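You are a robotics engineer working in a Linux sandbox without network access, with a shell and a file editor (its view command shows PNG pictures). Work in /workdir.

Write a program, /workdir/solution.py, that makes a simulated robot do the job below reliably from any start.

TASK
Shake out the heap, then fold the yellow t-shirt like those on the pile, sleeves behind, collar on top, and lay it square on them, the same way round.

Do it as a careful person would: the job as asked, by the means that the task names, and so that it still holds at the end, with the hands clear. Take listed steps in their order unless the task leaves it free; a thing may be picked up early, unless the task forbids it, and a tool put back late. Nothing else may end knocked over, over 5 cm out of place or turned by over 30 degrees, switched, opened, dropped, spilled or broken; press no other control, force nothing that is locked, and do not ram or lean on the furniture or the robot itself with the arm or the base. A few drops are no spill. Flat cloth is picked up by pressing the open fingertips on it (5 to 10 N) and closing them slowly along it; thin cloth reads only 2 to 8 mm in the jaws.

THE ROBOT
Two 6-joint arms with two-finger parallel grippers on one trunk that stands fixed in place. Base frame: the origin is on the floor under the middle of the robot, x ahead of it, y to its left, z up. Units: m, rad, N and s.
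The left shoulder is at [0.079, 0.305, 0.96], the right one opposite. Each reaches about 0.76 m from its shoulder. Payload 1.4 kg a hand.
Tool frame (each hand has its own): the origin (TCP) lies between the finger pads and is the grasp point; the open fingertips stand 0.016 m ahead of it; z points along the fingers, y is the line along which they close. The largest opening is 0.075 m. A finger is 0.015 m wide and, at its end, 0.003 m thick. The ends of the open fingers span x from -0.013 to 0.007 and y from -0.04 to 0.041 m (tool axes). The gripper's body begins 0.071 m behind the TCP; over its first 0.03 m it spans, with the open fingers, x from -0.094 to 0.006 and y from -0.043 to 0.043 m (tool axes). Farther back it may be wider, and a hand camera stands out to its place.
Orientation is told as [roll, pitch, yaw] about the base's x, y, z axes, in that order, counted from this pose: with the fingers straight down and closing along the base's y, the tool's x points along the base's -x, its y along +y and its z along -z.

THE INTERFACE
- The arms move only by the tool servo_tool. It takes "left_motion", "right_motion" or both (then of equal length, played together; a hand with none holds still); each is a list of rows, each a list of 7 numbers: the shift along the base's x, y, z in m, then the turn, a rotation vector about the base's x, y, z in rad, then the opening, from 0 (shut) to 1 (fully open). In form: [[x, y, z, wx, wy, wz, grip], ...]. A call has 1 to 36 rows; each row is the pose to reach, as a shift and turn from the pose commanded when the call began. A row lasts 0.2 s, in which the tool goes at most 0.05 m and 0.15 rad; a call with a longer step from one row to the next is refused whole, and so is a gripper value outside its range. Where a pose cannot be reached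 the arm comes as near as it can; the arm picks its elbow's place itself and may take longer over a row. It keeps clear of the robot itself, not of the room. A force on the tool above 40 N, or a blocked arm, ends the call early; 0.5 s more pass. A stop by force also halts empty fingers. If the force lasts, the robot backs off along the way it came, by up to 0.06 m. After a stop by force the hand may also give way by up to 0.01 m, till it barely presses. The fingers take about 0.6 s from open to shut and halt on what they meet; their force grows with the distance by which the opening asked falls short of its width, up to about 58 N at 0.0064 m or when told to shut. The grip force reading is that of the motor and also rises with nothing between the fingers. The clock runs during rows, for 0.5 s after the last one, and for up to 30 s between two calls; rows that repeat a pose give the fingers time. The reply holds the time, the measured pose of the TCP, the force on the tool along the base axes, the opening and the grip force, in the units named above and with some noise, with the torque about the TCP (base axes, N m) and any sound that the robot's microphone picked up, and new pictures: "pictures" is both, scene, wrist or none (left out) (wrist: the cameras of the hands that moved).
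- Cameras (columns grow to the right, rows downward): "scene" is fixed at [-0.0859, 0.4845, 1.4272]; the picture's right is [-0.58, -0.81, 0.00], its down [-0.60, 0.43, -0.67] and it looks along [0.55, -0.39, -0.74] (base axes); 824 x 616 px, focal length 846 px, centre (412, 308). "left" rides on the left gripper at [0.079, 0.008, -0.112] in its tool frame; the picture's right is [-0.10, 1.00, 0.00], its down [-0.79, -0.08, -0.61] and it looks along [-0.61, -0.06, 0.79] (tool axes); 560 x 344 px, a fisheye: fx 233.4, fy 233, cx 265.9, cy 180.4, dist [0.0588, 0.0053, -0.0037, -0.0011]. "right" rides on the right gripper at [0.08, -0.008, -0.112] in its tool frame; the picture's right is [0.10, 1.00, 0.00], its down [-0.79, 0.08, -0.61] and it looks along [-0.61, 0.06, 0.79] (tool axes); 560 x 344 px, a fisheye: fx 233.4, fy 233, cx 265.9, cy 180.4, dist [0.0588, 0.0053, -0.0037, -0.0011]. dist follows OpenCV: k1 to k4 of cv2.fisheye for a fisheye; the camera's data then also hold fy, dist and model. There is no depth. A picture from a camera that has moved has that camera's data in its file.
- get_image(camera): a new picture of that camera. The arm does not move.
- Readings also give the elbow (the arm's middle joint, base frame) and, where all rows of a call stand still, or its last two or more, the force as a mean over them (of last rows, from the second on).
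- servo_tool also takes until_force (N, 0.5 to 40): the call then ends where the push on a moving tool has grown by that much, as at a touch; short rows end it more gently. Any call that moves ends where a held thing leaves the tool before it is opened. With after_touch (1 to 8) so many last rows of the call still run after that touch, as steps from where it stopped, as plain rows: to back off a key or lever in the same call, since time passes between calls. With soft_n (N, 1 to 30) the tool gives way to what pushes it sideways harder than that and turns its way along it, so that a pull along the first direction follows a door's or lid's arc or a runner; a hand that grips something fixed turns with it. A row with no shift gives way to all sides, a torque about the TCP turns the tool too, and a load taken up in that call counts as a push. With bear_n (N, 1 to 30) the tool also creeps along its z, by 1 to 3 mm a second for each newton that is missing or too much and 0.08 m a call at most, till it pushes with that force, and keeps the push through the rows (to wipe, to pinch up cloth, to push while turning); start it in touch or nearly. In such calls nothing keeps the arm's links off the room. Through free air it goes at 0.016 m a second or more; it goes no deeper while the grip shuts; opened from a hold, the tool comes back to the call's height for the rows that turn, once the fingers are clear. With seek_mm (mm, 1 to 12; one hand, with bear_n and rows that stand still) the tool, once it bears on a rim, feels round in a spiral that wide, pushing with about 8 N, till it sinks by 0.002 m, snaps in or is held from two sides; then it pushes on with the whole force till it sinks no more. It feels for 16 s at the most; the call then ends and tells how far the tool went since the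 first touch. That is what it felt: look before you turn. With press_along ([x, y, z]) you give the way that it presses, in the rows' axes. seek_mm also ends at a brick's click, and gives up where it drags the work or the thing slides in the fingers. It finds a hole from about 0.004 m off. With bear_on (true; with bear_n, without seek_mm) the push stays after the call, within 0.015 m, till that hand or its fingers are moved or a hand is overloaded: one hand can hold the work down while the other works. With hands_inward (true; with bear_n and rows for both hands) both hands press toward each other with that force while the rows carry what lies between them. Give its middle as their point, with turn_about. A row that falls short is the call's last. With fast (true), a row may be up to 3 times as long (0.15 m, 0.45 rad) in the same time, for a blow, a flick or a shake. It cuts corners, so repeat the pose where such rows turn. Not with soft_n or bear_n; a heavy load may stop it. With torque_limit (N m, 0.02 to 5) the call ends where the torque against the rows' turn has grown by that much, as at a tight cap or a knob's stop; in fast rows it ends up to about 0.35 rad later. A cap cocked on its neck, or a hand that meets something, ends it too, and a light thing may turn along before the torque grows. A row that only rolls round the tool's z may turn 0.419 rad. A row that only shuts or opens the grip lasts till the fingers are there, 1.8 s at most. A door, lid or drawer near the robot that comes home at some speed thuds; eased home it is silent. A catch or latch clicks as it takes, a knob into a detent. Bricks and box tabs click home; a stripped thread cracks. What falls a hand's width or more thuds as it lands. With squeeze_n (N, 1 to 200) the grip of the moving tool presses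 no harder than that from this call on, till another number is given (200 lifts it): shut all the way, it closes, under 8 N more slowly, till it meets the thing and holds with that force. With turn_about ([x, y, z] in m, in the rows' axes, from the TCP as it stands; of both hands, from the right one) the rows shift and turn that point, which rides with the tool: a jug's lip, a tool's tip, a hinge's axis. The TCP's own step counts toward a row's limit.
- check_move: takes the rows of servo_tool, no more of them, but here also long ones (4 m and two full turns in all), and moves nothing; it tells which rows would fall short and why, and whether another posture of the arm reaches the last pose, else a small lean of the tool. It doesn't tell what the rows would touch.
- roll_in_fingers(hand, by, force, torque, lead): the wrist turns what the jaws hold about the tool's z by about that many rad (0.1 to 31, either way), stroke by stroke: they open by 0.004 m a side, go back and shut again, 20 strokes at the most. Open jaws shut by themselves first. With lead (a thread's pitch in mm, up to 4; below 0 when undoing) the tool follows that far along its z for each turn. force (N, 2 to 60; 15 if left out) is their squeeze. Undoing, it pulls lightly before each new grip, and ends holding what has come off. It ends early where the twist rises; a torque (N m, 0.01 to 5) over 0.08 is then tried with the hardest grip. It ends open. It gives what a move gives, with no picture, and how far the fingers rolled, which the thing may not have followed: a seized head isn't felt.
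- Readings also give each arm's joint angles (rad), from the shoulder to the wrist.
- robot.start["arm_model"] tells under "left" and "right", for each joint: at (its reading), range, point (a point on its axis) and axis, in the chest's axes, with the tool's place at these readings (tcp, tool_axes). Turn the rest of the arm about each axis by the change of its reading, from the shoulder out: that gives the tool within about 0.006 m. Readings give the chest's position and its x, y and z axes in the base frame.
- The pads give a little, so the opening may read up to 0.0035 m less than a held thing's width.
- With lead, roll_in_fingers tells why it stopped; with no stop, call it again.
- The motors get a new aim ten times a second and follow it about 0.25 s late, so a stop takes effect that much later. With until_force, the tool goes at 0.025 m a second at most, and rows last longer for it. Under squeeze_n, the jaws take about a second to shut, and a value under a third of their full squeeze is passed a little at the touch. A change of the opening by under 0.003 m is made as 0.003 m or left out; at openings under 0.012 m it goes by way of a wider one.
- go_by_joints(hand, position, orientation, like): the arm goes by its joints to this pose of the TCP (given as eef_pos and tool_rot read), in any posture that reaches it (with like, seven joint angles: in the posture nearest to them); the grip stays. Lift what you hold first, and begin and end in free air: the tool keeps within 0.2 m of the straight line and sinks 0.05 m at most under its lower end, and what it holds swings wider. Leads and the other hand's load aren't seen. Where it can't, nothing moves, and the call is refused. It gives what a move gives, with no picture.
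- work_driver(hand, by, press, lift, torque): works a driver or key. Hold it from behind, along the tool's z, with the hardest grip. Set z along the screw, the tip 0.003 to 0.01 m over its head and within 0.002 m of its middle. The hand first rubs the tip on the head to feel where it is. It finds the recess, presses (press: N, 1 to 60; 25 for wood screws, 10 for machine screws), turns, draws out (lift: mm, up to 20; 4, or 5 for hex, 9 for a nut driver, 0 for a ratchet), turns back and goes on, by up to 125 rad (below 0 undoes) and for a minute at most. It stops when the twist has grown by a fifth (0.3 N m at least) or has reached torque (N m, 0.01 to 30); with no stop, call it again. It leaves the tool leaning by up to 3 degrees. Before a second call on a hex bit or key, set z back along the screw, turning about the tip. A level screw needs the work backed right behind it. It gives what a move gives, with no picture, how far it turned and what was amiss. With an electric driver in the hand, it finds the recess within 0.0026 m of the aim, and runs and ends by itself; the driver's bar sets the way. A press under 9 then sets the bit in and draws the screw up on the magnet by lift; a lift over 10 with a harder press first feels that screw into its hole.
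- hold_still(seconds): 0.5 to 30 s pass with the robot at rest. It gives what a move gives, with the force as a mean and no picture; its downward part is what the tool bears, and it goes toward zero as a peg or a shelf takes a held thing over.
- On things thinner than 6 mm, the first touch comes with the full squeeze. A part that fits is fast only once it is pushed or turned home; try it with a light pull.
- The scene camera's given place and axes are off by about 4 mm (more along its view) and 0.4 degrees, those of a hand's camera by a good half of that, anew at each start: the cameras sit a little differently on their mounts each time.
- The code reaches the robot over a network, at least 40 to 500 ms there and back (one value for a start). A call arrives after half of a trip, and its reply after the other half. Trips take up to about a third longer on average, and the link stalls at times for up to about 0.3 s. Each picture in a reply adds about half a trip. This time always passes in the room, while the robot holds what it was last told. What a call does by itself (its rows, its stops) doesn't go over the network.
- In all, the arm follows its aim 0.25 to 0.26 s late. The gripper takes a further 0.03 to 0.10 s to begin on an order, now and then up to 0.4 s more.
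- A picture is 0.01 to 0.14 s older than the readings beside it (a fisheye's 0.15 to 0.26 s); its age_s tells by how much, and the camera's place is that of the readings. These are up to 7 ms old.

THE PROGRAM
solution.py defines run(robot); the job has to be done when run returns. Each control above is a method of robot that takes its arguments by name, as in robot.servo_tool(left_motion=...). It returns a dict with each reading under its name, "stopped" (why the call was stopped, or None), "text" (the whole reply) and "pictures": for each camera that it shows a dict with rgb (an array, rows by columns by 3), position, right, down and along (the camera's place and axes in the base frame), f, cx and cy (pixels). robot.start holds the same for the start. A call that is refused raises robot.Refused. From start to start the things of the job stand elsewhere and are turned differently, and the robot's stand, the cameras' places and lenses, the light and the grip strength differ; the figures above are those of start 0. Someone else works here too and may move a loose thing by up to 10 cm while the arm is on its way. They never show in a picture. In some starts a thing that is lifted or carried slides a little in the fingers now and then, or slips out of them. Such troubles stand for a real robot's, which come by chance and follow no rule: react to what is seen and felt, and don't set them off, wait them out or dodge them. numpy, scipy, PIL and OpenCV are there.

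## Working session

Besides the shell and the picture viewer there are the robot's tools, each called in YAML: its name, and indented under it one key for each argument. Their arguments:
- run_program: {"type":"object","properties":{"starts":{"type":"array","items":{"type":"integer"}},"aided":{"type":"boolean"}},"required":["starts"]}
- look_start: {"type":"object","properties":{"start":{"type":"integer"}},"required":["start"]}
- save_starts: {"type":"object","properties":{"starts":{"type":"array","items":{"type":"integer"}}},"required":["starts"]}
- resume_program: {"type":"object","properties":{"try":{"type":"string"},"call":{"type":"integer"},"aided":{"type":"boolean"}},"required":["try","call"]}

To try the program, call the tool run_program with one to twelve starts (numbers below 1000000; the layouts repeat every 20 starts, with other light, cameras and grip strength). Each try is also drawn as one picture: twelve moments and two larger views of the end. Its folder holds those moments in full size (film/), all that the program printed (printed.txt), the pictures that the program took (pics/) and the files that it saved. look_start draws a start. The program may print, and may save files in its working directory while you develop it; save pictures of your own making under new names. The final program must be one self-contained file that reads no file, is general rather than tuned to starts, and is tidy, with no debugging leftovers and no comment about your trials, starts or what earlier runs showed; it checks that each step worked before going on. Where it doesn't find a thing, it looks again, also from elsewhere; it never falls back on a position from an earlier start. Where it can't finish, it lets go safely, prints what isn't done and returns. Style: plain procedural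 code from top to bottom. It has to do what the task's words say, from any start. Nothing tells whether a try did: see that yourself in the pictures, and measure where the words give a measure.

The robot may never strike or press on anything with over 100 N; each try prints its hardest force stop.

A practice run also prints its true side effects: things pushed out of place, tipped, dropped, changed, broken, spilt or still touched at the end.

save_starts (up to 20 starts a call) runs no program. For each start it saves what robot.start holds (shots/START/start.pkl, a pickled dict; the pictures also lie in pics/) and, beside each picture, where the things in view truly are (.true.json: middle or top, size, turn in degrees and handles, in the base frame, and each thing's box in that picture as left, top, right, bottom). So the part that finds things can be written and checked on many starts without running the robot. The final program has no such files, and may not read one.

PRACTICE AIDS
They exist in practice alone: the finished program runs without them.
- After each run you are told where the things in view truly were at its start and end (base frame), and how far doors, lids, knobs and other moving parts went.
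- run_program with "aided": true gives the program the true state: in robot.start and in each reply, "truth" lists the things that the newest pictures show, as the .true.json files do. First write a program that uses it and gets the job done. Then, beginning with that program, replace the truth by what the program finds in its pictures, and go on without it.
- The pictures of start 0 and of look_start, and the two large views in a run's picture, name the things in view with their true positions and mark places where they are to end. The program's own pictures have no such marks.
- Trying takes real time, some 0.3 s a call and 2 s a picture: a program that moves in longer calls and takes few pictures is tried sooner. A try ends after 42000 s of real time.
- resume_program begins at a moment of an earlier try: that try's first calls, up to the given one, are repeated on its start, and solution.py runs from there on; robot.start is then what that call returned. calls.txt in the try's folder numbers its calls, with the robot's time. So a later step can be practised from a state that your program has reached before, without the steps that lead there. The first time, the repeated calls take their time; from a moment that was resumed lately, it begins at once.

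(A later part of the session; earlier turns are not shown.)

```bash
cd /workdir; ls -lt dev | head -30; ls runs | tail -30; tail -n 90 solution.py; cat dev/fake2.py; cat /tmp/t_dry.py
```

```text
total 224
-rw-r--r-- 1 agent agent 51022 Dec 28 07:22 sol019.py
-rw-r--r-- 1 agent agent  2728 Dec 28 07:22 x_pinch.py
-rw-r--r-- 1 agent agent  1210 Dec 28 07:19 zoom.py
-rw-r--r-- 1 agent agent   957 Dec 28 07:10 story.py
-rw-r--r-- 1 agent agent 15062 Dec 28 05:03 m1.py
-rw-r--r-- 1 agent agent 16864 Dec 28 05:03 m4.py
-rw-r--r-- 1 agent agent  2934 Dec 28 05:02 fake2.py
-rw-r--r-- 1 agent agent   335 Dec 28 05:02 ed.py
-rw-r--r-- 1 agent agent  1797 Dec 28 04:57 x_probe.py
-rw-r--r-- 1 agent agent  6974 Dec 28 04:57 m3.py
-rwxr-xr-x 1 agent agent   288 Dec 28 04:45 brief.sh
-rwxr-xr-x 1 agent agent   116 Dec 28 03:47 mk.sh
-rw-r--r-- 1 agent agent 11115 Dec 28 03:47 m2.py
-rw-r--r-- 1 agent agent  1033 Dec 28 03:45 shapes.py
-rw-r--r-- 1 agent agent  1698 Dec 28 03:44 lib2.py
-rw-r--r-- 1 agent agent  1007 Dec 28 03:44 devlog.py
drwxr-xr-x 2 agent agent  4096 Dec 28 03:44 old
-rw-r--r-- 1 agent agent   817 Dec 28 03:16 tow.py
-rw-r--r-- 1 agent agent  1342 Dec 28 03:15 pack.py
-rw-r--r-- 1 agent agent  6810 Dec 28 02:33 act2.py
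-rw-r--r-- 1 agent agent  6040 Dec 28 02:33 motion.py
-rw-r--r-- 1 agent agent   945 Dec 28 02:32 near.py
-rw-r--r-- 1 agent agent  1730 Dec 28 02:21 fake.py
-rw-r--r-- 1 agent agent  5321 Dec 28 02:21 vision.py
-rw-r--r-- 1 agent agent  6714 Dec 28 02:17 base.py
-rw-r--r-- 1 agent agent   871 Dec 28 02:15 lib.py
-rw-r--r-- 1 agent agent   393 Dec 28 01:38 raw.py
-rw-r--r-- 1 agent agent   841 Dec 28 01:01 tops.py
-rw-r--r-- 1 agent agent  1305 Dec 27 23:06 geo.py
016_start11
016_start2
016_start3
016_start4
016_start5
016_start6
016_start7
016_start8
016_start9
017_start0
017_start1
017_start2
018_start17
018_start3
019_start0
019_start1
019_start10
019_start11
019_start2
019_start3
019_start4
019_start5
019_start6
019_start7
019_start8
019_start9
020_start1
020_start10
020_start5
020_start9


def lay(tops, ends):
    """Lifts the shirt to the tops, shakes it there and draws it out over the table to the ends."""
    hands = list(tops)

    def yaw_for(h, places):
        if len(hands) == 1:
            return 0.0
        now = measured("left")[0] - measured("right")[0]
        return turned_yaw(h, places[h], wrap(bearing(places["left"] - places["right"]) - bearing(now)))

    drag = np.mean([ends[h] - tops[h][:2] for h in hands], 0)
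    high = {h: pose_at(h, tops[h], yaw_for(h, tops)) for h in hands}
    low = {h: pose_at(h, at(ends[h], TABLE_Z + 0.028), yaw_for(h, ends), -0.5 * unit(drag)) for h in hands}
    carry({h: ([measured(h)[0] + 0.1 * UP], high[h]) for h in hands})
    jerk = at(0.06 * unit(drag), -0.1)
    move_held({h: [(p + k * jerk, R, 0) for k in (1, 1, 0, 0, 1, 1, 0, 0, 0)] for h, (p, R) in high.items()}, fast=True)
    snap("scene", "hang")  #DEV
    carry({h: ([at(tops[h], TABLE_Z + 0.028 + 0.9 * norm(drag))], low[h]) for h in hands})
    return unit(drag)


def both(middle, across, span):
    """Places for the two hands, span apart on a line in the direction across."""
    reach = np.zeros(len(middle))
    reach[:2] = span / 2 * heading(across)
    return {"left": middle + reach, "right": middle - reach}


def turn_over(hands, move, rise=0.8, height=0.016, lean=0.6, step=0.03):
    """Carries the held edge in an arc by move and ends at that height over where it lay."""
    plans, way = {}, unit(move)
    for h in hands:
        R, tip = measured(h)[1], fingertips(h)
        yaw, tilt = split(R)
        kept = tilt - (tilt @ way) * way if len(hands) > 1 else np.zeros(2)
        R_end = pose_at(h, tip + at(move, height + 0.016), yaw, kept - lean * way)[1]
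        points = [tip + at((1 - math.cos(a)) / 2 * move, rise * norm(move) / 2 * math.sin(a) + height * a / np.pi)
                  - 0.016 * unit(R[:, 2] + (R_end - R)[:, 2] * a / np.pi) for a in np.linspace(0, np.pi, 7)[1:]]
        plans[h] = (points[:-1], pose_at(h, points[-1], yaw, split(R_end)[1]))
    carry(plans, step)




def run(robot):
    S.update(robot=robot, reply=robot.start, grip={h: 1.0 for h in HANDS}, pile=None, weight=np.eye(3) / 0.05 ** 2, evidence=np.zeros(3))
    S["origin"] = {h: measured(h) for h in HANDS}
    out = open("probe.txt", "w")
    grip = 0.04 / WIDEST
    play(parking())
    h = "left"
    for spot, way in (((0.47, 0.13), heading(1.15)), ((0.62, 0.43), heading(-1.34))):
        p, R, axis = stance(h, np.array(spot), way, 0.04, TABLE_Z)
        a3 = at(axis, 0)
        play({h: swing(h, lifted(h, (p, R), 0.14), grip)})
        print("PLACE", spot, split(R), file=out)

        def call(name, rows, **kw):
            t = S["reply"]["t"]
            r = S["reply"] = robot.servo_tool(left_motion=[[*map(float, d), 0, 0, 0, float(g)] for d, g in rows], **kw)
            m = measured(h)
            d = m[0] - p
            print("  %-9s dt %.1f extra %.1f along %5.1f out %5.1f z %5.1f dip %.3f F %s open %.4f %s" % (name, r["t"] - t, r["t"] - t - 0.2 * len(rows) - 0.5, 1000 * d @ a3, 1000 * d[:2] @ heading(azimuth(h, p)), 1000 * d[2], (m[1] @ R.T @ a3)[2], r["left_force"], r["left_opening"], (r["stopped"] or "")[:60]), file=out, flush=True)
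            S["origin"][h] = m

        z = R[:, 2]
        for v in range(6):
            play({h: line(measured(h), (p + 0.03 * UP, R), grip, 0.04, least=2) + line((p + 0.03 * UP, R), (p - 0.008 * z, R), grip, 0.025, least=2)})
            print(" V", v, file=out)
            if v == 0:
                call("old", [(0.012 * z + a3 * 0.02 * s, grip * (1 - c)) for s, c in ((0, 0), (0, 0), (0, 0), (0.5, 0.25), (0.75, 0.5), (1, 0.75), (1, 1))], bear_n=5)
            if v == 1:
                call("bear3", [(0.008 * z, grip)] * 6, bear_n=3)
                call("close", [(a3 * 0.006 * k, grip * (1 - k / 4)) for k in (1, 2, 3, 4)])
            if v == 2:
                call("one3", [(0.008 * z, grip)] * 7 + [(0.008 * z + a3 * 0.012 * k, grip * (1 - k / 2)) for k in (1, 2)], bear_n=3)
            if v == 3:
                call("touch", [(0.005 * k * z, grip) for k in range(1, 7)], until_force=4)
                call("close", [(a3 * 0.006 * k + 0.002 * z, grip * (1 - k / 4)) for k in (1, 2, 3, 4)])
            if v == 4:
                call("pos-5", [(-0.004 * k * UP, grip) for k in (1, 2, 3)])
                call("pos-10", [(-0.005 * UP, grip)])
                call("pos-15", [(-0.005 * UP, grip)])
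                call("close", [(a3 * 0.006 * k, grip * (1 - k / 4)) for k in (1, 2, 3, 4)])
            if v == 5:
                call("bear5", [(0.008 * z, grip)] * 6, bear_n=5)
                call("closeb5", [(a3 * 0.006 * k, grip * (1 - k / 4)) for k in (1, 2, 3, 4)], bear_n=5)
            call("up", [(0.015 * UP, grip), (0.03 * UP, grip)])
"""A robot that only checks row limits, reach and how near the arms come."""
import sys; sys.path.insert(0,'/workdir/dev')
from lib2 import *
from scipy.spatial.transform import Rotation as Rt
def skeleton(m,h,p,R):
    q=m.inverse(h,p,R); out=m.at(m.heading(q[0]),0); w=lambda a:np.sin(a)*out+np.cos(a)*m.UP
    a=m.BASE[h]+0.02*out; b=a+0.264*w(q[1]); c=b+0.2522*w(q[1]+q[2]-0.24); d=p-R@m.TOOL; e=p+R@[-0.044,0,-0.08]
    return np.vstack([np.linspace(u,v,8) for u,v in ((a,b),(b,c),(c,d),(d,e),(e,p))]+[p+m.HULL@R.T])
class Fake:
    class Refused(Exception): pass
    def __init__(s,m,sid=10):
        s.m=m; s.start=pickle.load(open(f'/workdir/shots/{sid}/start.pkl','rb')); s.r=dict(s.start); s.r['stopped']=None; s.r['text']=''; s.cam=None; s.verbose=True
        s.pose={h:(np.array(s.r[h+'_eef_pos']),Rt.from_euler('xyz',s.r[h+'_tool_rot']).as_matrix()@m.DOWN) for h in m.HANDS}
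    def servo_tool(s,fast=False,**k):
        m=s.m; hs=[h for h in m.HANDS if h+'_motion' in k]; n=len(k[hs[0]+'_motion']); assert n<=36
        p0=dict(s.pose); near=1; notes=set()
        for i in range(n):
            for h in hs:
                r=k[h+'_motion'][i]; p=p0[h][0]+r[:3]; R=m.rot(r[3:6])@p0[h][1]; f=3 if fast else 1
                assert 0<=r[6]<=1
                assert np.linalg.norm(p-s.pose[h][0])<=0.05*f,('step',p,s.pose[h][0]); assert np.linalg.norm(m.rotvec(R@s.pose[h][1].T))<=0.15*f,'turn'
                q=m.inverse(h,p,R)
                if np.any(q<m.LOW-0.025) or np.any(q>m.HIGH+0.025) or q[2]<0.25: notes.add('OUT %s %s %s'%(h,p.round(2),q.round(2)))
                if m.room(p,R)<0.004: notes.add('ROOM %s %.3f'%(h,m.room(p,R)))
                if p[2]<0.745: notes.add('LOW '+h)
                s.pose[h]=(p,R); s.r[h+'_opening']=max(0.004,r[6]*0.075)
            near=min(near,m.clearance(s.pose))
        for h in hs:
            p,R=s.pose[h]; s.r[h+'_eef_pos']=list(p); s.r[h+'_tool_rot']=list(Rt.from_matrix(R@m.DOWN).as_euler('xyz'))
        s.r['t']+=0.2*n+0.7
        if s.verbose or notes or near<0.02: print('  t=%.1f n=%d'%(s.r['t'],n),*['%s %s y%.1f l%s'%(h[0],s.pose[h][0].round(3),m.split(s.pose[h][1])[0],m.split(s.pose[h][1])[1].round(1)) for h in hs],'near %.3f'%near,list(notes)[:2] or '')
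        return dict(s.r)
    def get_image(s,camera): return dict(pictures={camera:s.start['pictures'][camera]})
def setup(verbose=True):
    m=load('m1','m2','m3','m4',quiet=True); m.snap=lambda *a:None
    m.shift_of=lambda *a:(np.zeros(2),1); m.side_seen=lambda *a:0.097
    return m
def view_of(m,f,z=0.744,eps=None):
    old=dict(m.S); cam=cam_of(m,shot(glob.glob('/workdir/runs/'+f)[0])); v=m.read_view([cam],z); m.S.update(old); return v
def begin(m,verbose=True):
    r=Fake(m); r.verbose=verbose
    m.S.update(robot=r,reply=r.r,grip={h:1. for h in m.HANDS},pile=None,weight=np.eye(3)*400,evidence=np.zeros(3),limit=1e9)
    m.S['origin']={h:m.measured(h) for h in m.HANDS}
    return r
import sys; sys.path.insert(0,'/workdir/dev')
from fake2 import *
import time
m=setup(); r=begin(m)
def stage(s): print('==',s); m.look(0)
t0=time.time(); r.verbose=True
stage('tip'); v=view_of(m,'007_start0/shot_*heap.pkl'); held=m.lay_by_tip(v,m.find_tips(v),[],[])
stage('ends'); g=m.share_out((np.array([0.42,0.55]),np.array([0,-1.])),(np.array([0.42,0.05]),np.array([0,1.]))); held=m.lay_by_pair(v,g)
stage('peak'); v=view_of(m,'007_start10/shot_*first.pkl'); tips=m.find_tips(v); g=m.share_out(m.nearest(tips,[0.3,0.2]),m.nearest(tips,[0.63,0.5])); held=m.lay_by_pair(v,g)
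r.verbose=True
stage('hem'); v=view_of(m,'007_start10/shot_*second.pkl'); fr,w=m.find_hem(v,m.find_tips(v)); c=[(m.world([u,m.ends_at(v,fr,u)[0]],fr),fr[1]) for u in (w/2-0.02,0.02-w/2)]
g=m.share_out(*c); m.lay_by_hem(v,g)
stage('change'); held=m.change_hands(v,g)
stage('hem2'); a,b=m.heading(1.6),m.heading(0.03); g=m.share_out((held[0]-0.02*a,a),(held[1]-0.02*b,b)); print(g); m.lay_by_hem(v,g)
stage('sleeve'); v=view_of(m,'009_start10/shot_*laid.pkl'); fr=m.square_up(v,m.find_hem(v,m.find_tips(v))[0],(1,-1)); m.log=print; print(m.lies_flat(v,fr,1)); m.log=lambda *a:None
for s in (1,-1):
    p=m.outermost(v,fr,s,(0.22,0.44)); m.fold_in(v,fr,s,p,0.32,(0.3,0.38)); stage('corner'); m.fold_in(v,fr,s,np.array([s*0.155,0.028]),0.028,(0,0.05)); stage('x')
v=view_of(m,'009_start10/shot_*corner0.pkl'); v2=view_of(m,'013_start10/shot_*half.pkl',0.755); m.overview=lambda *a:v2
m.fold_in_half(v,fr); stage('flip'); m.turn_face_up(v2,fr)
v3=view_of(m,'014_start10/shot_*flipped.pkl',0.755); m.overview=lambda *a:v3
for x,y,a in [(0.045,0.658,-22),(0.049,0.563,-23),(0.042,0.565,-75),(-0.026,0.585,-51)]:
    print('== stack'); pile=(np.array([x,y]),m.heading(np.radians(a+90))); m.pile_in=lambda c:pile
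    ff=m.fit_folded; m.fit_folded=lambda votes,g,reach:(1,pile) if reach==0.04 else ff(votes,g,reach)
    m.stack(); m.fit_folded=ff
print(time.time()-t0)
```

```bash
cd /workdir; cat /tmp/stitch.py; cat /tmp/st3.py; cat dev/lib2.py; cat dev/story.py; cat dev/shapes.py; cat /tmp/t_tow.py
```

```text
import sys; sys.path.insert(0,'/workdir/dev')
from lib2 import *
import itertools
m=load('m1','m2',quiet=True)
out=[]
for f in sorted(glob.glob('/workdir/runs/01[6-9]_*/shot_*after*.pkl')):
    d=shot(f); t=truth_of(d)
    if not t or d['hand']!='left': continue
    try: cam=cam_of(m,d)
    except Exception as e: continue
    v=m.read_view([cam],0.744)
    if not len(v['outline']): continue
    tips=m.find_tips(v); K=np.array(t['own_corners']+[t['neck']])[:,:2]
    patch=v['patch']; share=m.share
    for (right,_,br),(left,_,bl) in itertools.permutations(tips,2):
        half=m.norm(left-right)/2
        if not 0.11<half<0.18: continue
        frame=((left+right)/2,-m.left_of(m.unit(left-right)))
        mid=(0.03-half,half-0.03)
        near=share(patch,frame,mid,(0.025,0.06))-share(patch,frame,(-half,half),(-0.06,-0.025))
        if near<0.75: continue
        body=share(patch,frame,mid,(0.025,0.13))-share(patch,frame,(-half,half),(-0.06,-0.02))
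        straight=share(patch,frame,mid,(0.003,0.015))-share(patch,frame,mid,(-0.015,-0.003))
        beside=max(share(patch,frame,(s*(half+0.025),s*(half+0.06)),(-0.03,0.12)) for s in (1,-1))
        score=body+0.3*straight-0.6*beside-3*abs(2*half-0.31)-max(bl,br)
        ids=[int(np.argmin(m.norm(K-p))) for p in (left,right)]; ds=[m.norm(K-p).min() for p in (left,right)]
        true=min(max(m.norm(K[0]-left),m.norm(K[1]-right)),max(m.norm(K[1]-left),m.norm(K[0]-right)))
        us=np.linspace(*mid,80); ws=np.arange(-0.03,0.08,0.001)
        g=m.world(np.stack(np.meshgrid(us,ws),-1),frame)
        P=m.sample(patch,g); I=m.sample(v['top'][...,:2].mean(-1),g)
        edge=np.clip((1-P[:60]).sum(0).round().astype(int),0,59)
        from scipy.ndimage import gaussian_filter1d
        edge=gaussian_filter1d(edge.astype(float),3).round().astype(int)
        A=np.stack([I[e:e+50,i] for i,e in enumerate(edge)],1)
        out.append(dict(f=name(f),true=true,ids=ids,ds=ds,score=score,body=body,straight=straight,beside=beside,w=2*half,A=A,frame=frame))
pickle.dump(out,open('/tmp/stitch.pkl','wb'))
print(len(out),sum(o['true']<0.04 for o in out))
import pickle,numpy as np,cv2
out=pickle.load(open('/tmp/stitch.pkl','rb'))
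for o in out:
    A=np.log(o['A']+5)[8:29]
    r=(A[:-8]+A[8:])/2-A[4:-4]
    r=np.maximum(np.maximum(r[:-2],r[1:-1]),r[2:])
    o['q']=np.quantile(r,0.2,axis=1).max()
    o['tot']=o['score']+8*min(o['q'],0.05)
for o in sorted(out,key=lambda o:-o['tot'])[18:58]:
    print('%-30s %s true %.3f ids %s score %.2f body %.2f w %.3f | q %.3f tot %.2f'%(o['f'],'T' if o['true']<0.04 else ' ',o['true'],o['ids'],o['score'],o['body'],o['w'],o['q'],o['tot']))
import sys,glob,pickle,numpy as np,cv2,types
sys.path.insert(0,'/workdir/dev')
from mont import mont
def load(*names,quiet=False):
    m=types.ModuleType('m'); g=m.__dict__
    exec(compile(''.join(open('/workdir/dev/%s.py'%n).read() for n in names),'joined','exec'),g)
    g['log']=(lambda *a:None) if quiet else print
    g['keep']=lambda *a:None
    return m
def shot(f): return pickle.load(open(f,'rb'))
def cam_of(m,d):
    """runs the program's own picture() on a saved shot"""
    h=d['hand']; p,R=d['pose']
    class Rb:
        def get_image(s,camera): return dict(pictures={h:d['cam']})
    m.S.update(robot=Rb(),reply={h+'_eef_pos':p,h+'_tool_rot':m.Rotation.from_matrix(R@m.DOWN).as_euler('xyz'),h+'_opening':d['opening']})
    cam=m.picture(h)
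    if 'weight' in d: m.S.update(weight=d['weight'],evidence=d['evidence'])
    else: m.S.update(weight=np.eye(3)*400,evidence=400*cam['axes'].T@d.get('turn',np.zeros(3)))
    return cam
def crop(im,x0=0.1,x1=0.85,y0=-0.1,y1=0.7,scale=1.0):
    i=lambda v:int(round((v+0.25)/0.002))
    im=np.ascontiguousarray(im[max(0,i(y0)):i(y1),max(0,i(x0)):i(x1)].swapaxes(0,1)[::-1,::-1])
    return cv2.resize(im,None,fx=scale,fy=scale,interpolation=cv2.INTER_AREA if scale<1 else cv2.INTER_LINEAR) if scale!=1 else im
def px(xy): return tuple(int(round((v+0.25)/0.002)) for v in xy[:2])
def truth_of(d,name='yellow'):
    for t in d.get('truth') or []:
        if name in t['name']: return t
def name(f): return f.split('/')[-2][4:]+' '+f.split('/')[-1][5:-4].replace('_left','').replace('_right','R')
def box(m,im,frame,hw,w0,w1,col):
    cv2.polylines(im,[np.int32([px(m.world(q,frame)) for q in ((hw,w0),(hw,w1),(-hw,w1),(-hw,w0))])],True,col,1)
import sys,re
for d in sys.argv[1:]:
    t=0; out=[]
    for l in open(d+'/log.txt'):
        m=re.match(r'  t=([\d.]+)',l)
        if m: t=float(m[1]); continue
        l=re.sub(r'array\(|np\.float\d+','',l.strip())
        if l.startswith('MOVE'): out.append('%d:%s'%(t,l.split()[1]))
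        elif l.startswith('EMPTY'): out.append('E'+''.join(h[0] for h in re.findall('left|right',l)))
        elif l.startswith('TROUBLE'): out.append('!(%s)'%l[8:].replace('a move was ','').replace('stopped: stopped in ','')[:48])
        elif l.startswith('FLAT'): out.append('[%s]'%' '.join(l.split()[2:9:2]))
        elif l.startswith('STATE') and 'hem None' not in l: out.append('H%s'%('+' if float(l.split()[-1])>0.002 else '-' if float(l.split()[-1])<0.0003 else '?'))
        elif l.startswith(('HALF','FINAL','CHECK')): out.append(l[:70])
        elif 'Error' in l and 'raise' not in l: out.append(l[:60])
    print(d.split('_')[-1],' '.join(out),'| end %d'%t)
import sys; sys.path.insert(0,'/workdir/dev')
from lib2 import *
m=load('m1','m2',quiet='-v' not in sys.argv); ims=[]
args=[a for a in sys.argv[1:] if a!='-v']
cols,scale=int(args[0]),float(args[1]); fs=args[2:]
for f in fs:
    d=shot(f); cam=cam_of(m,d); v=m.read_view([cam],0.744)
    im=v['top'][...,::-1].copy()
    if len(v['outline']):
        m.log(name(f))
        tips=m.find_tips(v); hem=m.find_hem(v,tips)
        for p,w,b in tips: cv2.line(im,px(p),px(p-0.02*w),(255,255,255),1)
        if hem:
            fr=m.square_up(v,hem[0],(1,-1)); box(m,im,fr,0.155,0,0.425,(0,0,255))
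    t=truth_of(d); 
    if t:
        for i,k in enumerate(t['own_corners']+[t['neck']]): cv2.circle(im,px(k),2,(0,0,255),-1)
    im=crop(im,0.12,0.82,-0.12,0.68,scale)
    if t:
        for i,k in enumerate(t['own_corners']+[t['neck']]): cv2.putText(im,'0123N'[i],(int((0.68-k[1])/0.002*scale)+3,int((0.82-k[0])/0.002*scale)),0,0.4,(255,0,0),1)
    ims.append(im)
cv2.imwrite('/workdir/view/a.png',mont(ims,cols,None,[name(f) for f in fs]))
import sys; sys.path.insert(0,'/workdir/dev')
from lib2 import *
import json,time
m=load('m1','m2','m3','m4',quiet=True); ims=[]; names=[]
P=[(0.078,0.584,-43),(-0.026,0.585,-51),(0.045,0.658,-22),(0.031,0.655,-27),(0.049,0.563,-23),(0.042,0.565,-75),(0.089,0.601,-22),(0.04,0.641,-53),(0.095,0.602,-44),(0.0,0.7,-20)]
for x,y,a in P:
    pile=(np.array([x,y]),m.heading(np.radians(a+90))); t0=time.time()
    path,ang,left=m.tow_path(np.array([0.475,0.26]),np.array([1.,0]),pile)
    im=np.full(m.GRID.shape[:2]+(3,),230,np.uint8)
    box(m,im,pile,0.0945,-0.1145,0.1145,(0,150,0))
    for i in range(0,60,6): box(m,im,(path[i],m.heading(ang[i])),0.09,-0.21,0.012,(200,200-3*i,3*i))
    cv2.polylines(im,[np.int32([px(p) for p in path])],False,(0,0,255),1)
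    cv2.circle(im,px([0.06,0.3]),310,(0,0,0),1)
    ims.append(crop(im,-0.2,0.8,0.0,1.1,0.7)); names.append('len %.2f r %.3f'%(left[0],m.norm(path-[0.06,0.3]).max()))
    print(path[-1]-(pile[0]-0.1025*pile[1]),np.degrees(ang[-1]-np.interp([0.3,0.22,0.15,0.08],left[::-1],ang[::-1])),time.time()-t0)
cv2.imwrite('/workdir/view/a.png',mont(ims,5,None,names))
```

```bash
cd /workdir; cat runs/020_start1/probe.txt; cat runs/020_start10/probe.txt | head -60; python3 dev/story.py runs/019_*
```

```text
PLACE (0.47, 0.13) (-0.4207963267948962, array([0.016, 0.037]))
 V 0
  old       dt 2.2 extra 0.3 along   8.6 out  -0.2 z  -0.4 dip -0.049 F [-6.9, -1.7, 7.9] open 0.0000 
  up        dt 1.1 extra 0.2 along  22.2 out  -0.6 z  21.4 dip 0.002 F [7.1, -1.0, -3.6] open 0.0402 
 V 1
  bear3     dt 1.8 extra 0.1 along  -0.3 out  -0.5 z   1.4 dip 0.002 F [2.6, -1.6, 6.7] open 0.0402 
  close     dt 1.5 extra 0.2 along  17.5 out  -0.7 z   0.1 dip -0.019 F [5.5, -5.8, 4.1] open 0.0000 
  up        dt 1.1 extra 0.2 along  23.6 out  -2.1 z  25.9 dip -0.005 F [2.8, -1.3, -2.8] open 0.0402 
 V 2
  one3      dt 2.5 extra 0.2 along  13.2 out   1.3 z   0.3 dip -0.040 F [6.0, -7.1, 5.0] open 0.0000 
  up        dt 1.1 extra 0.2 along  22.7 out  -0.3 z  24.9 dip 0.002 F [0.2, -0.2, -2.8] open 0.0402 
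 V 3
  touch     dt 1.3 extra -0.4 along   2.2 out   0.0 z   6.7 dip -0.000 F [-0.4, 0.1, -1.5] open 0.0402 stopped in row 3 (left hand): the force on the tool changed 
  close     dt 1.5 extra 0.2 along  25.9 out   0.3 z   6.1 dip 0.005 F [1.6, -1.4, -1.1] open 0.0000 
  up        dt 1.1 extra 0.2 along  26.2 out  -1.3 z  32.4 dip 0.005 F [0.4, -0.9, -2.1] open 0.0402 
 V 4
  pos-5     dt 1.3 extra 0.2 along  -0.1 out   1.4 z   2.0 dip 0.005 F [-1.6, 1.1, 2.9] open 0.0402 
  pos-10    dt 0.9 extra 0.2 along  -0.1 out   1.8 z   0.9 dip 0.005 F [-5.6, 3.4, 8.2] open 0.0398 
  pos-15    dt 0.8 extra 0.1 along  -0.0 out   1.4 z  -0.2 dip 0.005 F [-4.5, 2.9, 15.0] open 0.0398 
  close     dt 1.6 extra 0.3 along   4.3 out   1.2 z  -1.7 dip -0.078 F [-2.7, -5.9, 14.0] open 0.0000 
  up        dt 1.1 extra 0.2 along  22.0 out   0.5 z  16.2 dip -0.007 F [-4.4, 1.7, -0.8] open 0.0402 
 V 5
  bear5     dt 1.9 extra 0.2 along   1.5 out  -0.7 z   1.0 dip 0.002 F [1.3, -1.6, 8.0] open 0.0402 
  closeb5   dt 1.5 extra 0.2 along   7.0 out  -0.9 z  -0.2 dip -0.070 F [4.1, -9.9, 6.8] open 0.0000 
  up        dt 1.1 extra 0.2 along  24.7 out  -1.9 z  23.4 dip 0.004 F [1.2, -0.3, -3.4] open 0.0402 
PLACE (0.62, 0.43) (0.23890576506640737, array([0.398, 0.055]))
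 V 0
  old       dt 2.0 extra 0.1 along  10.6 out  -4.7 z   2.9 dip -0.045 F [5.5, 5.1, 9.1] open 0.0000 
  up        dt 1.3 extra 0.4 along  19.4 out  -0.2 z  27.1 dip -0.010 F [-9.8, -2.1, -0.2] open 0.0402 
 V 1
  bear3     dt 1.9 extra 0.2 along   3.1 out  -5.0 z   3.9 dip 0.006 F [-8.1, -2.9, 8.2] open 0.0402 
  close     dt 1.4 extra 0.1 along   7.6 out  -3.4 z   3.8 dip -0.066 F [4.8, 7.9, 6.4] open 0.0000 
  up        dt 1.1 extra 0.2 along  25.7 out  -1.5 z  27.5 dip 0.001 F [-1.0, -0.3, -1.2] open 0.0402 
 V 2
  one3      dt 2.5 extra 0.2 along   3.6 out  -2.0 z   4.1 dip -0.079 F [7.2, 9.1, 6.0] open 0.0000 
  up        dt 1.1 extra 0.2 along  23.2 out  -1.3 z  28.7 dip 0.001 F [-4.9, -0.4, -2.8] open 0.0402 
 V 3
  touch     dt 1.1 extra -0.6 along   2.1 out  -5.5 z   6.8 dip 0.010 F [11.3, 3.2, -0.9] open 0.0402 stopped in row 2 (left hand): the force on the tool changed 
  close     dt 1.4 extra 0.1 along  25.4 out  -3.3 z   8.1 dip 0.014 F [-10.5, -2.5, 0.8] open 0.0000 
  up        dt 1.1 extra 0.2 along  26.0 out  -4.8 z  32.9 dip 0.013 F [-1.6, -0.6, -4.0] open 0.0402 
 V 4
  pos-5     dt 1.2 extra 0.1 along   0.2 out  -3.7 z   4.5 dip -0.001 F [8.2, 1.8, 7.9] open 0.0398 
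  pos-10    dt 0.9 extra 0.2 along   0.2 out  -4.1 z   2.9 dip -0.001 F [6.9, 2.0, 12.7] open 0.0398 
  pos-15    dt 0.9 extra 0.2 along   0.4 out  -4.4 z   1.4 dip -0.001 F [-10.6, -2.8, 18.1] open 0.0398 
  close     dt 1.5 extra 0.2 along   7.5 out  -3.9 z   0.8 dip -0.066 F [-11.1, 3.6, 17.0] open 0.0000 
  up        dt 1.0 extra 0.1 along  21.2 out  -4.8 z  13.9 dip -0.016 F [-0.5, -0.1, -2.1] open 0.0402 
 V 5
  bear5     dt 1.8 extra 0.1 along   2.5 out   1.0 z   4.0 dip 0.012 F [-10.5, -3.1, 8.3] open 0.0402 
  closeb5   dt 1.5 extra 0.2 along   8.1 out   2.4 z   3.4 dip -0.061 F [6.4, 6.9, 7.3] open 0.0000 
  up        dt 1.1 extra 0.2 along  24.5 out   1.1 z  25.5 dip 0.001 F [-3.0, -0.1, -3.6] open 0.0402 
PLACE (0.47, 0.13) (-0.4207963267948962, array([0.016, 0.037]))
 V 0
  old       dt 2.0 extra 0.1 along   5.0 out  -0.6 z  -0.3 dip -0.056 F [4.3, -7.2, 8.3] open 0.0000 
  up        dt 1.1 extra 0.2 along  18.0 out  -1.2 z  24.1 dip -0.002 F [7.0, -3.2, -2.3] open 0.0399 
 V 1
  bear3     dt 1.9 extra 0.2 along   0.4 out  -1.0 z   1.0 dip 0.004 F [-1.6, 0.9, 7.1] open 0.0399 
  close     dt 1.4 extra 0.1 along  10.8 out  -0.1 z   0.0 dip -0.051 F [-7.2, -2.5, 5.8] open 0.0000 
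  up        dt 1.1 extra 0.2 along  23.4 out  -1.2 z  24.2 dip -0.000 F [-2.7, -0.4, -3.6] open 0.0399 
 V 2
  one3      dt 3.0 extra 0.7 along  14.2 out   0.0 z   0.0 dip -0.036 F [1.4, -5.4, 5.2] open 0.0000 
  up        dt 1.0 extra 0.1 along  23.7 out  -0.8 z  24.8 dip -0.000 F [0.6, 0.6, -2.9] open 0.0399 
 V 3
  touch     dt 1.5 extra -0.2 along   1.9 out   0.2 z   1.9 dip 0.003 F [-0.1, 0.7, 1.1] open 0.0399 stopped in row 4 (left hand): the force on the tool changed 
  close     dt 1.5 extra 0.2 along  22.5 out  -0.6 z   0.3 dip -0.007 F [-2.6, -0.7, 3.0] open 0.0000 
  up        dt 1.1 extra 0.2 along  26.2 out  -0.5 z  26.5 dip 0.017 F [0.3, 0.3, -3.2] open 0.0399 
 V 4
  pos-5     dt 1.2 extra 0.1 along   0.6 out   0.8 z   1.5 dip -0.003 F [7.6, -2.9, 4.0] open 0.0399 
  pos-10    dt 0.9 extra 0.2 along   0.8 out   0.5 z   0.3 dip -0.003 F [-5.9, 2.9, 9.4] open 0.0399 
  pos-15    dt 0.9 extra 0.2 along   0.2 out  -0.0 z  -0.7 dip -0.005 F [-4.8, 1.8, 16.9] open 0.0399 
  close     dt 1.4 extra 0.1 along   6.3 out   0.1 z  -1.6 dip -0.080 F [-4.9, -3.5, 16.7] open 0.0000 
  up        dt 1.1 extra 0.2 along  20.3 out  -0.8 z  15.3 dip -0.021 F [-1.7, 0.4, -2.4] open 0.0399 
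 V 5
  bear5     dt 1.8 extra 0.1 along   2.2 out   1.1 z   0.7 dip 0.007 F [1.7, -1.7, 7.9] open 0.0399 
  closeb5   dt 1.5 extra 0.2 along   8.4 out   2.0 z  -0.3 dip -0.068 F [-5.6, -4.7, 6.4] open 0.0000 
  up        dt 1.1 extra 0.2 along  24.9 out   0.4 z  23.3 dip 0.004 F [-0.3, -0.1, -2.8] open 0.0399 
PLACE (0.62, 0.43) (0.23890576506640737, array([0.398, 0.055]))
 V 0
  old       dt 2.0 extra 0.1 along  13.2 out   5.0 z  -4.7 dip -0.025 F [6.4, 4.6, 2.4] open 0.0000 
  up        dt 1.1 extra 0.2 along  19.4 out   4.5 z  21.2 dip -0.008 F [6.9, 2.3, -2.3] open 0.0399 
 V 1
  bear3     dt 1.9 extra 0.2 along   1.3 out   1.9 z  -1.9 dip 0.005 F [-13.2, -3.1, 1.5] open 0.0399 
  close     dt 1.4 extra 0.1 along  25.5 out   2.2 z  -3.3 dip 0.008 F [-3.9, -0.5, -0.3] open 0.0000 
  up        dt 1.1 extra 0.2 along  25.3 out   1.2 z  23.2 dip 0.010 F [-6.7, -1.5, -2.3] open 0.0399 
 V 2
  one3      dt 2.5 extra 0.2 along  18.7 out   3.8 z  -4.1 dip -0.017 F [8.5, 4.1, 0.7] open 0.0000 
  up        dt 1.1 extra 0.2 along  22.5 out   2.5 z  21.7 dip -0.009 F [0.5, 0.3, -2.8] open 0.0399 
 V 3
  touch     dt 1.1 extra -0.6 along   1.4 out  -1.5 z  11.3 dip 0.005 F [7.7, 2.0, -1.6] open 0.0399 stopped in row 2 (left hand): the force on the tool changed 
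  close     dt 1.4 extra 0.1 along  25.1 out  -2.5 z  10.5 dip 0.010 F [-3.6, -0.3, -1.8] open 0.0000 
  up        dt 1.1 extra 0.2 along  25.9 out  -2.8 z  38.2 dip 0.012 F [1.2, 1.2, -1.7] open 0.0399 
 V 4
  pos-5     dt 1.3 extra 0.2 along  -0.7 out  -3.1 z  -1.1 dip -0.001 F [-2.8, -1.6, 1.2] open 0.0399 
  pos-10    dt 0.8 extra 0.1 along  -0.3 out  -3.0 z  -4.8 dip -0.001 F [-0.3, -0.8, 4.7] open 0.0399 
  pos-15    dt 0.9 extra 0.2 along  -0.5 out  -3.3 z  -5.9 dip -0.001 F [-9.0, -3.4, 9.7] open 0.0399 
  close     dt 1.5 extra 0.2 along   8.1 out  -2.2 z  -6.1 dip -0.067 F [-5.9, 2.7, 7.2] open 0.0000 
  up        dt 1.0 extra 0.1 along  20.1 out  -3.7 z  14.1 dip -0.012 F [0.3, 0.3, -3.2] open 0.0399 
 V 5
  bear5     dt 1.9 extra 0.2 along   3.8 out   2.8 z  -4.6 dip 0.006 F [-9.5, -3.1, 5.6] open 0.0399 
  closeb5   dt 1.4 extra 0.1 along  12.6 out   4.4 z  -5.3 dip -0.056 F [-10.6, 1.6, 4.4] open 0.0000 
  up        dt 1.1 extra 0.2 along  25.6 out   3.5 z  18.6 dip -0.000 F [-5.4, -1.5, -0.7] open 0.0399 
start0 3:tip 35:pair 65:tip 96:pair H- 126:hem H- [1.000 1.00 0.416 0.32] 160:sleeve 184:tuck 207:tuck El 240:tuck 264:sleeve 283:tuck 301:tuck 324:tuck 347:half HALF [0.222 0.203] 370:flip !(refused: row 1 steps farther than a row can; not) | end 380
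start1 3:tip !(row 3 (left hand): the force on the tool passed ) 16:tip 47:pair 73:pair !(row 4 (left hand): the force on the tool passed ) 107:tip 140:pair 172:pair H- 203:hem H+ 228:change SystemError: time cap | end 264
start10 3:tip 33:pair 62:tip 94:pair El 134:pair 165:pair 195:pair H- 224:hem H- [1.000 1.00 0.413 0.18] 254:sleeve 277:tuck 300:tuck 324:sleeve 347:tuck 369:half HALF [0.214 0.208] 391:flip 426:tow FINAL ([-0.011, -0.013]), -0.017453292519943098) {'name': 'yellow t-sh | end 461
start11 3:tip 34:pair H- 66:pair H- 98:pair El El El !(the fingers got no hold on the shirt) H- 135:tip 163:tip 196:pair H- 227:hem H+ 259:change SystemError: time cap | end 295
start2 3:tip 35:pair 66:tip 99:pair H- 134:hem 165:tip 202:pair 232:pair SystemError: time cap | end 260
start3 3:tip 33:pair 61:pair Er !(row 7 (left hand): the held thing left the tool;) 93:tip 123:pair 154:pair 184:pair H- 212:hem H- [1.000 1.00 0.407 0.25] 240:sleeve El El El !(the fingers got no hold on the shirt) | end 261
start4 3:tip 33:pair 63:pair 94:pair 124:pair 154:tip 181:tip 213:pair !(row 6 (left hand): the held thing left the tool;) 237:tip SystemError: time cap | end 264
start5 3:tip 40:pair 70:pair El El El !(the fingers got no hold on the shirt) 104:tip 138:pair 169:pair H- 200:hem H- [1.000 0.99 0.426 0.43] 229:sleeve El El El !(the fingers got no hold on the shirt) | end 253
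start6 3:tip 33:pair Er 72:pair Er Er 115:pair Er 153:pair H+ 185:tip 217:pair 244:pair Er SystemError: time cap | end 281
start7 3:tip 33:tip 67:pair 97:pair H- 128:hem H+ 158:change H- 196:hem H+ 226:change !(refused: row 1 steps farther than a row can; not) H+ 238:change !(refused: row 1 steps farther than a row can; not) H+ 250:change !(refused: row 1 steps farther than a row can; not) H+ 262:change !(refused: row 1 steps farther than a row can; not) SystemError: time cap | end 270
start8 3:tip 34:pair 66:pair 95:pair El El El !(the fingers got no hold on the shirt) 130:tip 161:pair H- 191:hem H- [1.000 0.91 0.422 0.28] 220:sleeve El El 254:tuck 276:tuck 298:tuck 321:sleeve 340:tuck 362:tuck 385:tuck El El 417:half HALF [0.214 0.214] 439:flip !(the shirt's edge is out of reach) | end 439
start9 3:tip 32:pair El El 78:tip 110:pair El El El !(the fingers got no hold on the shirt) 150:tip 181:pair H- 210:pair 238:pair SystemError: time cap | end 262
```

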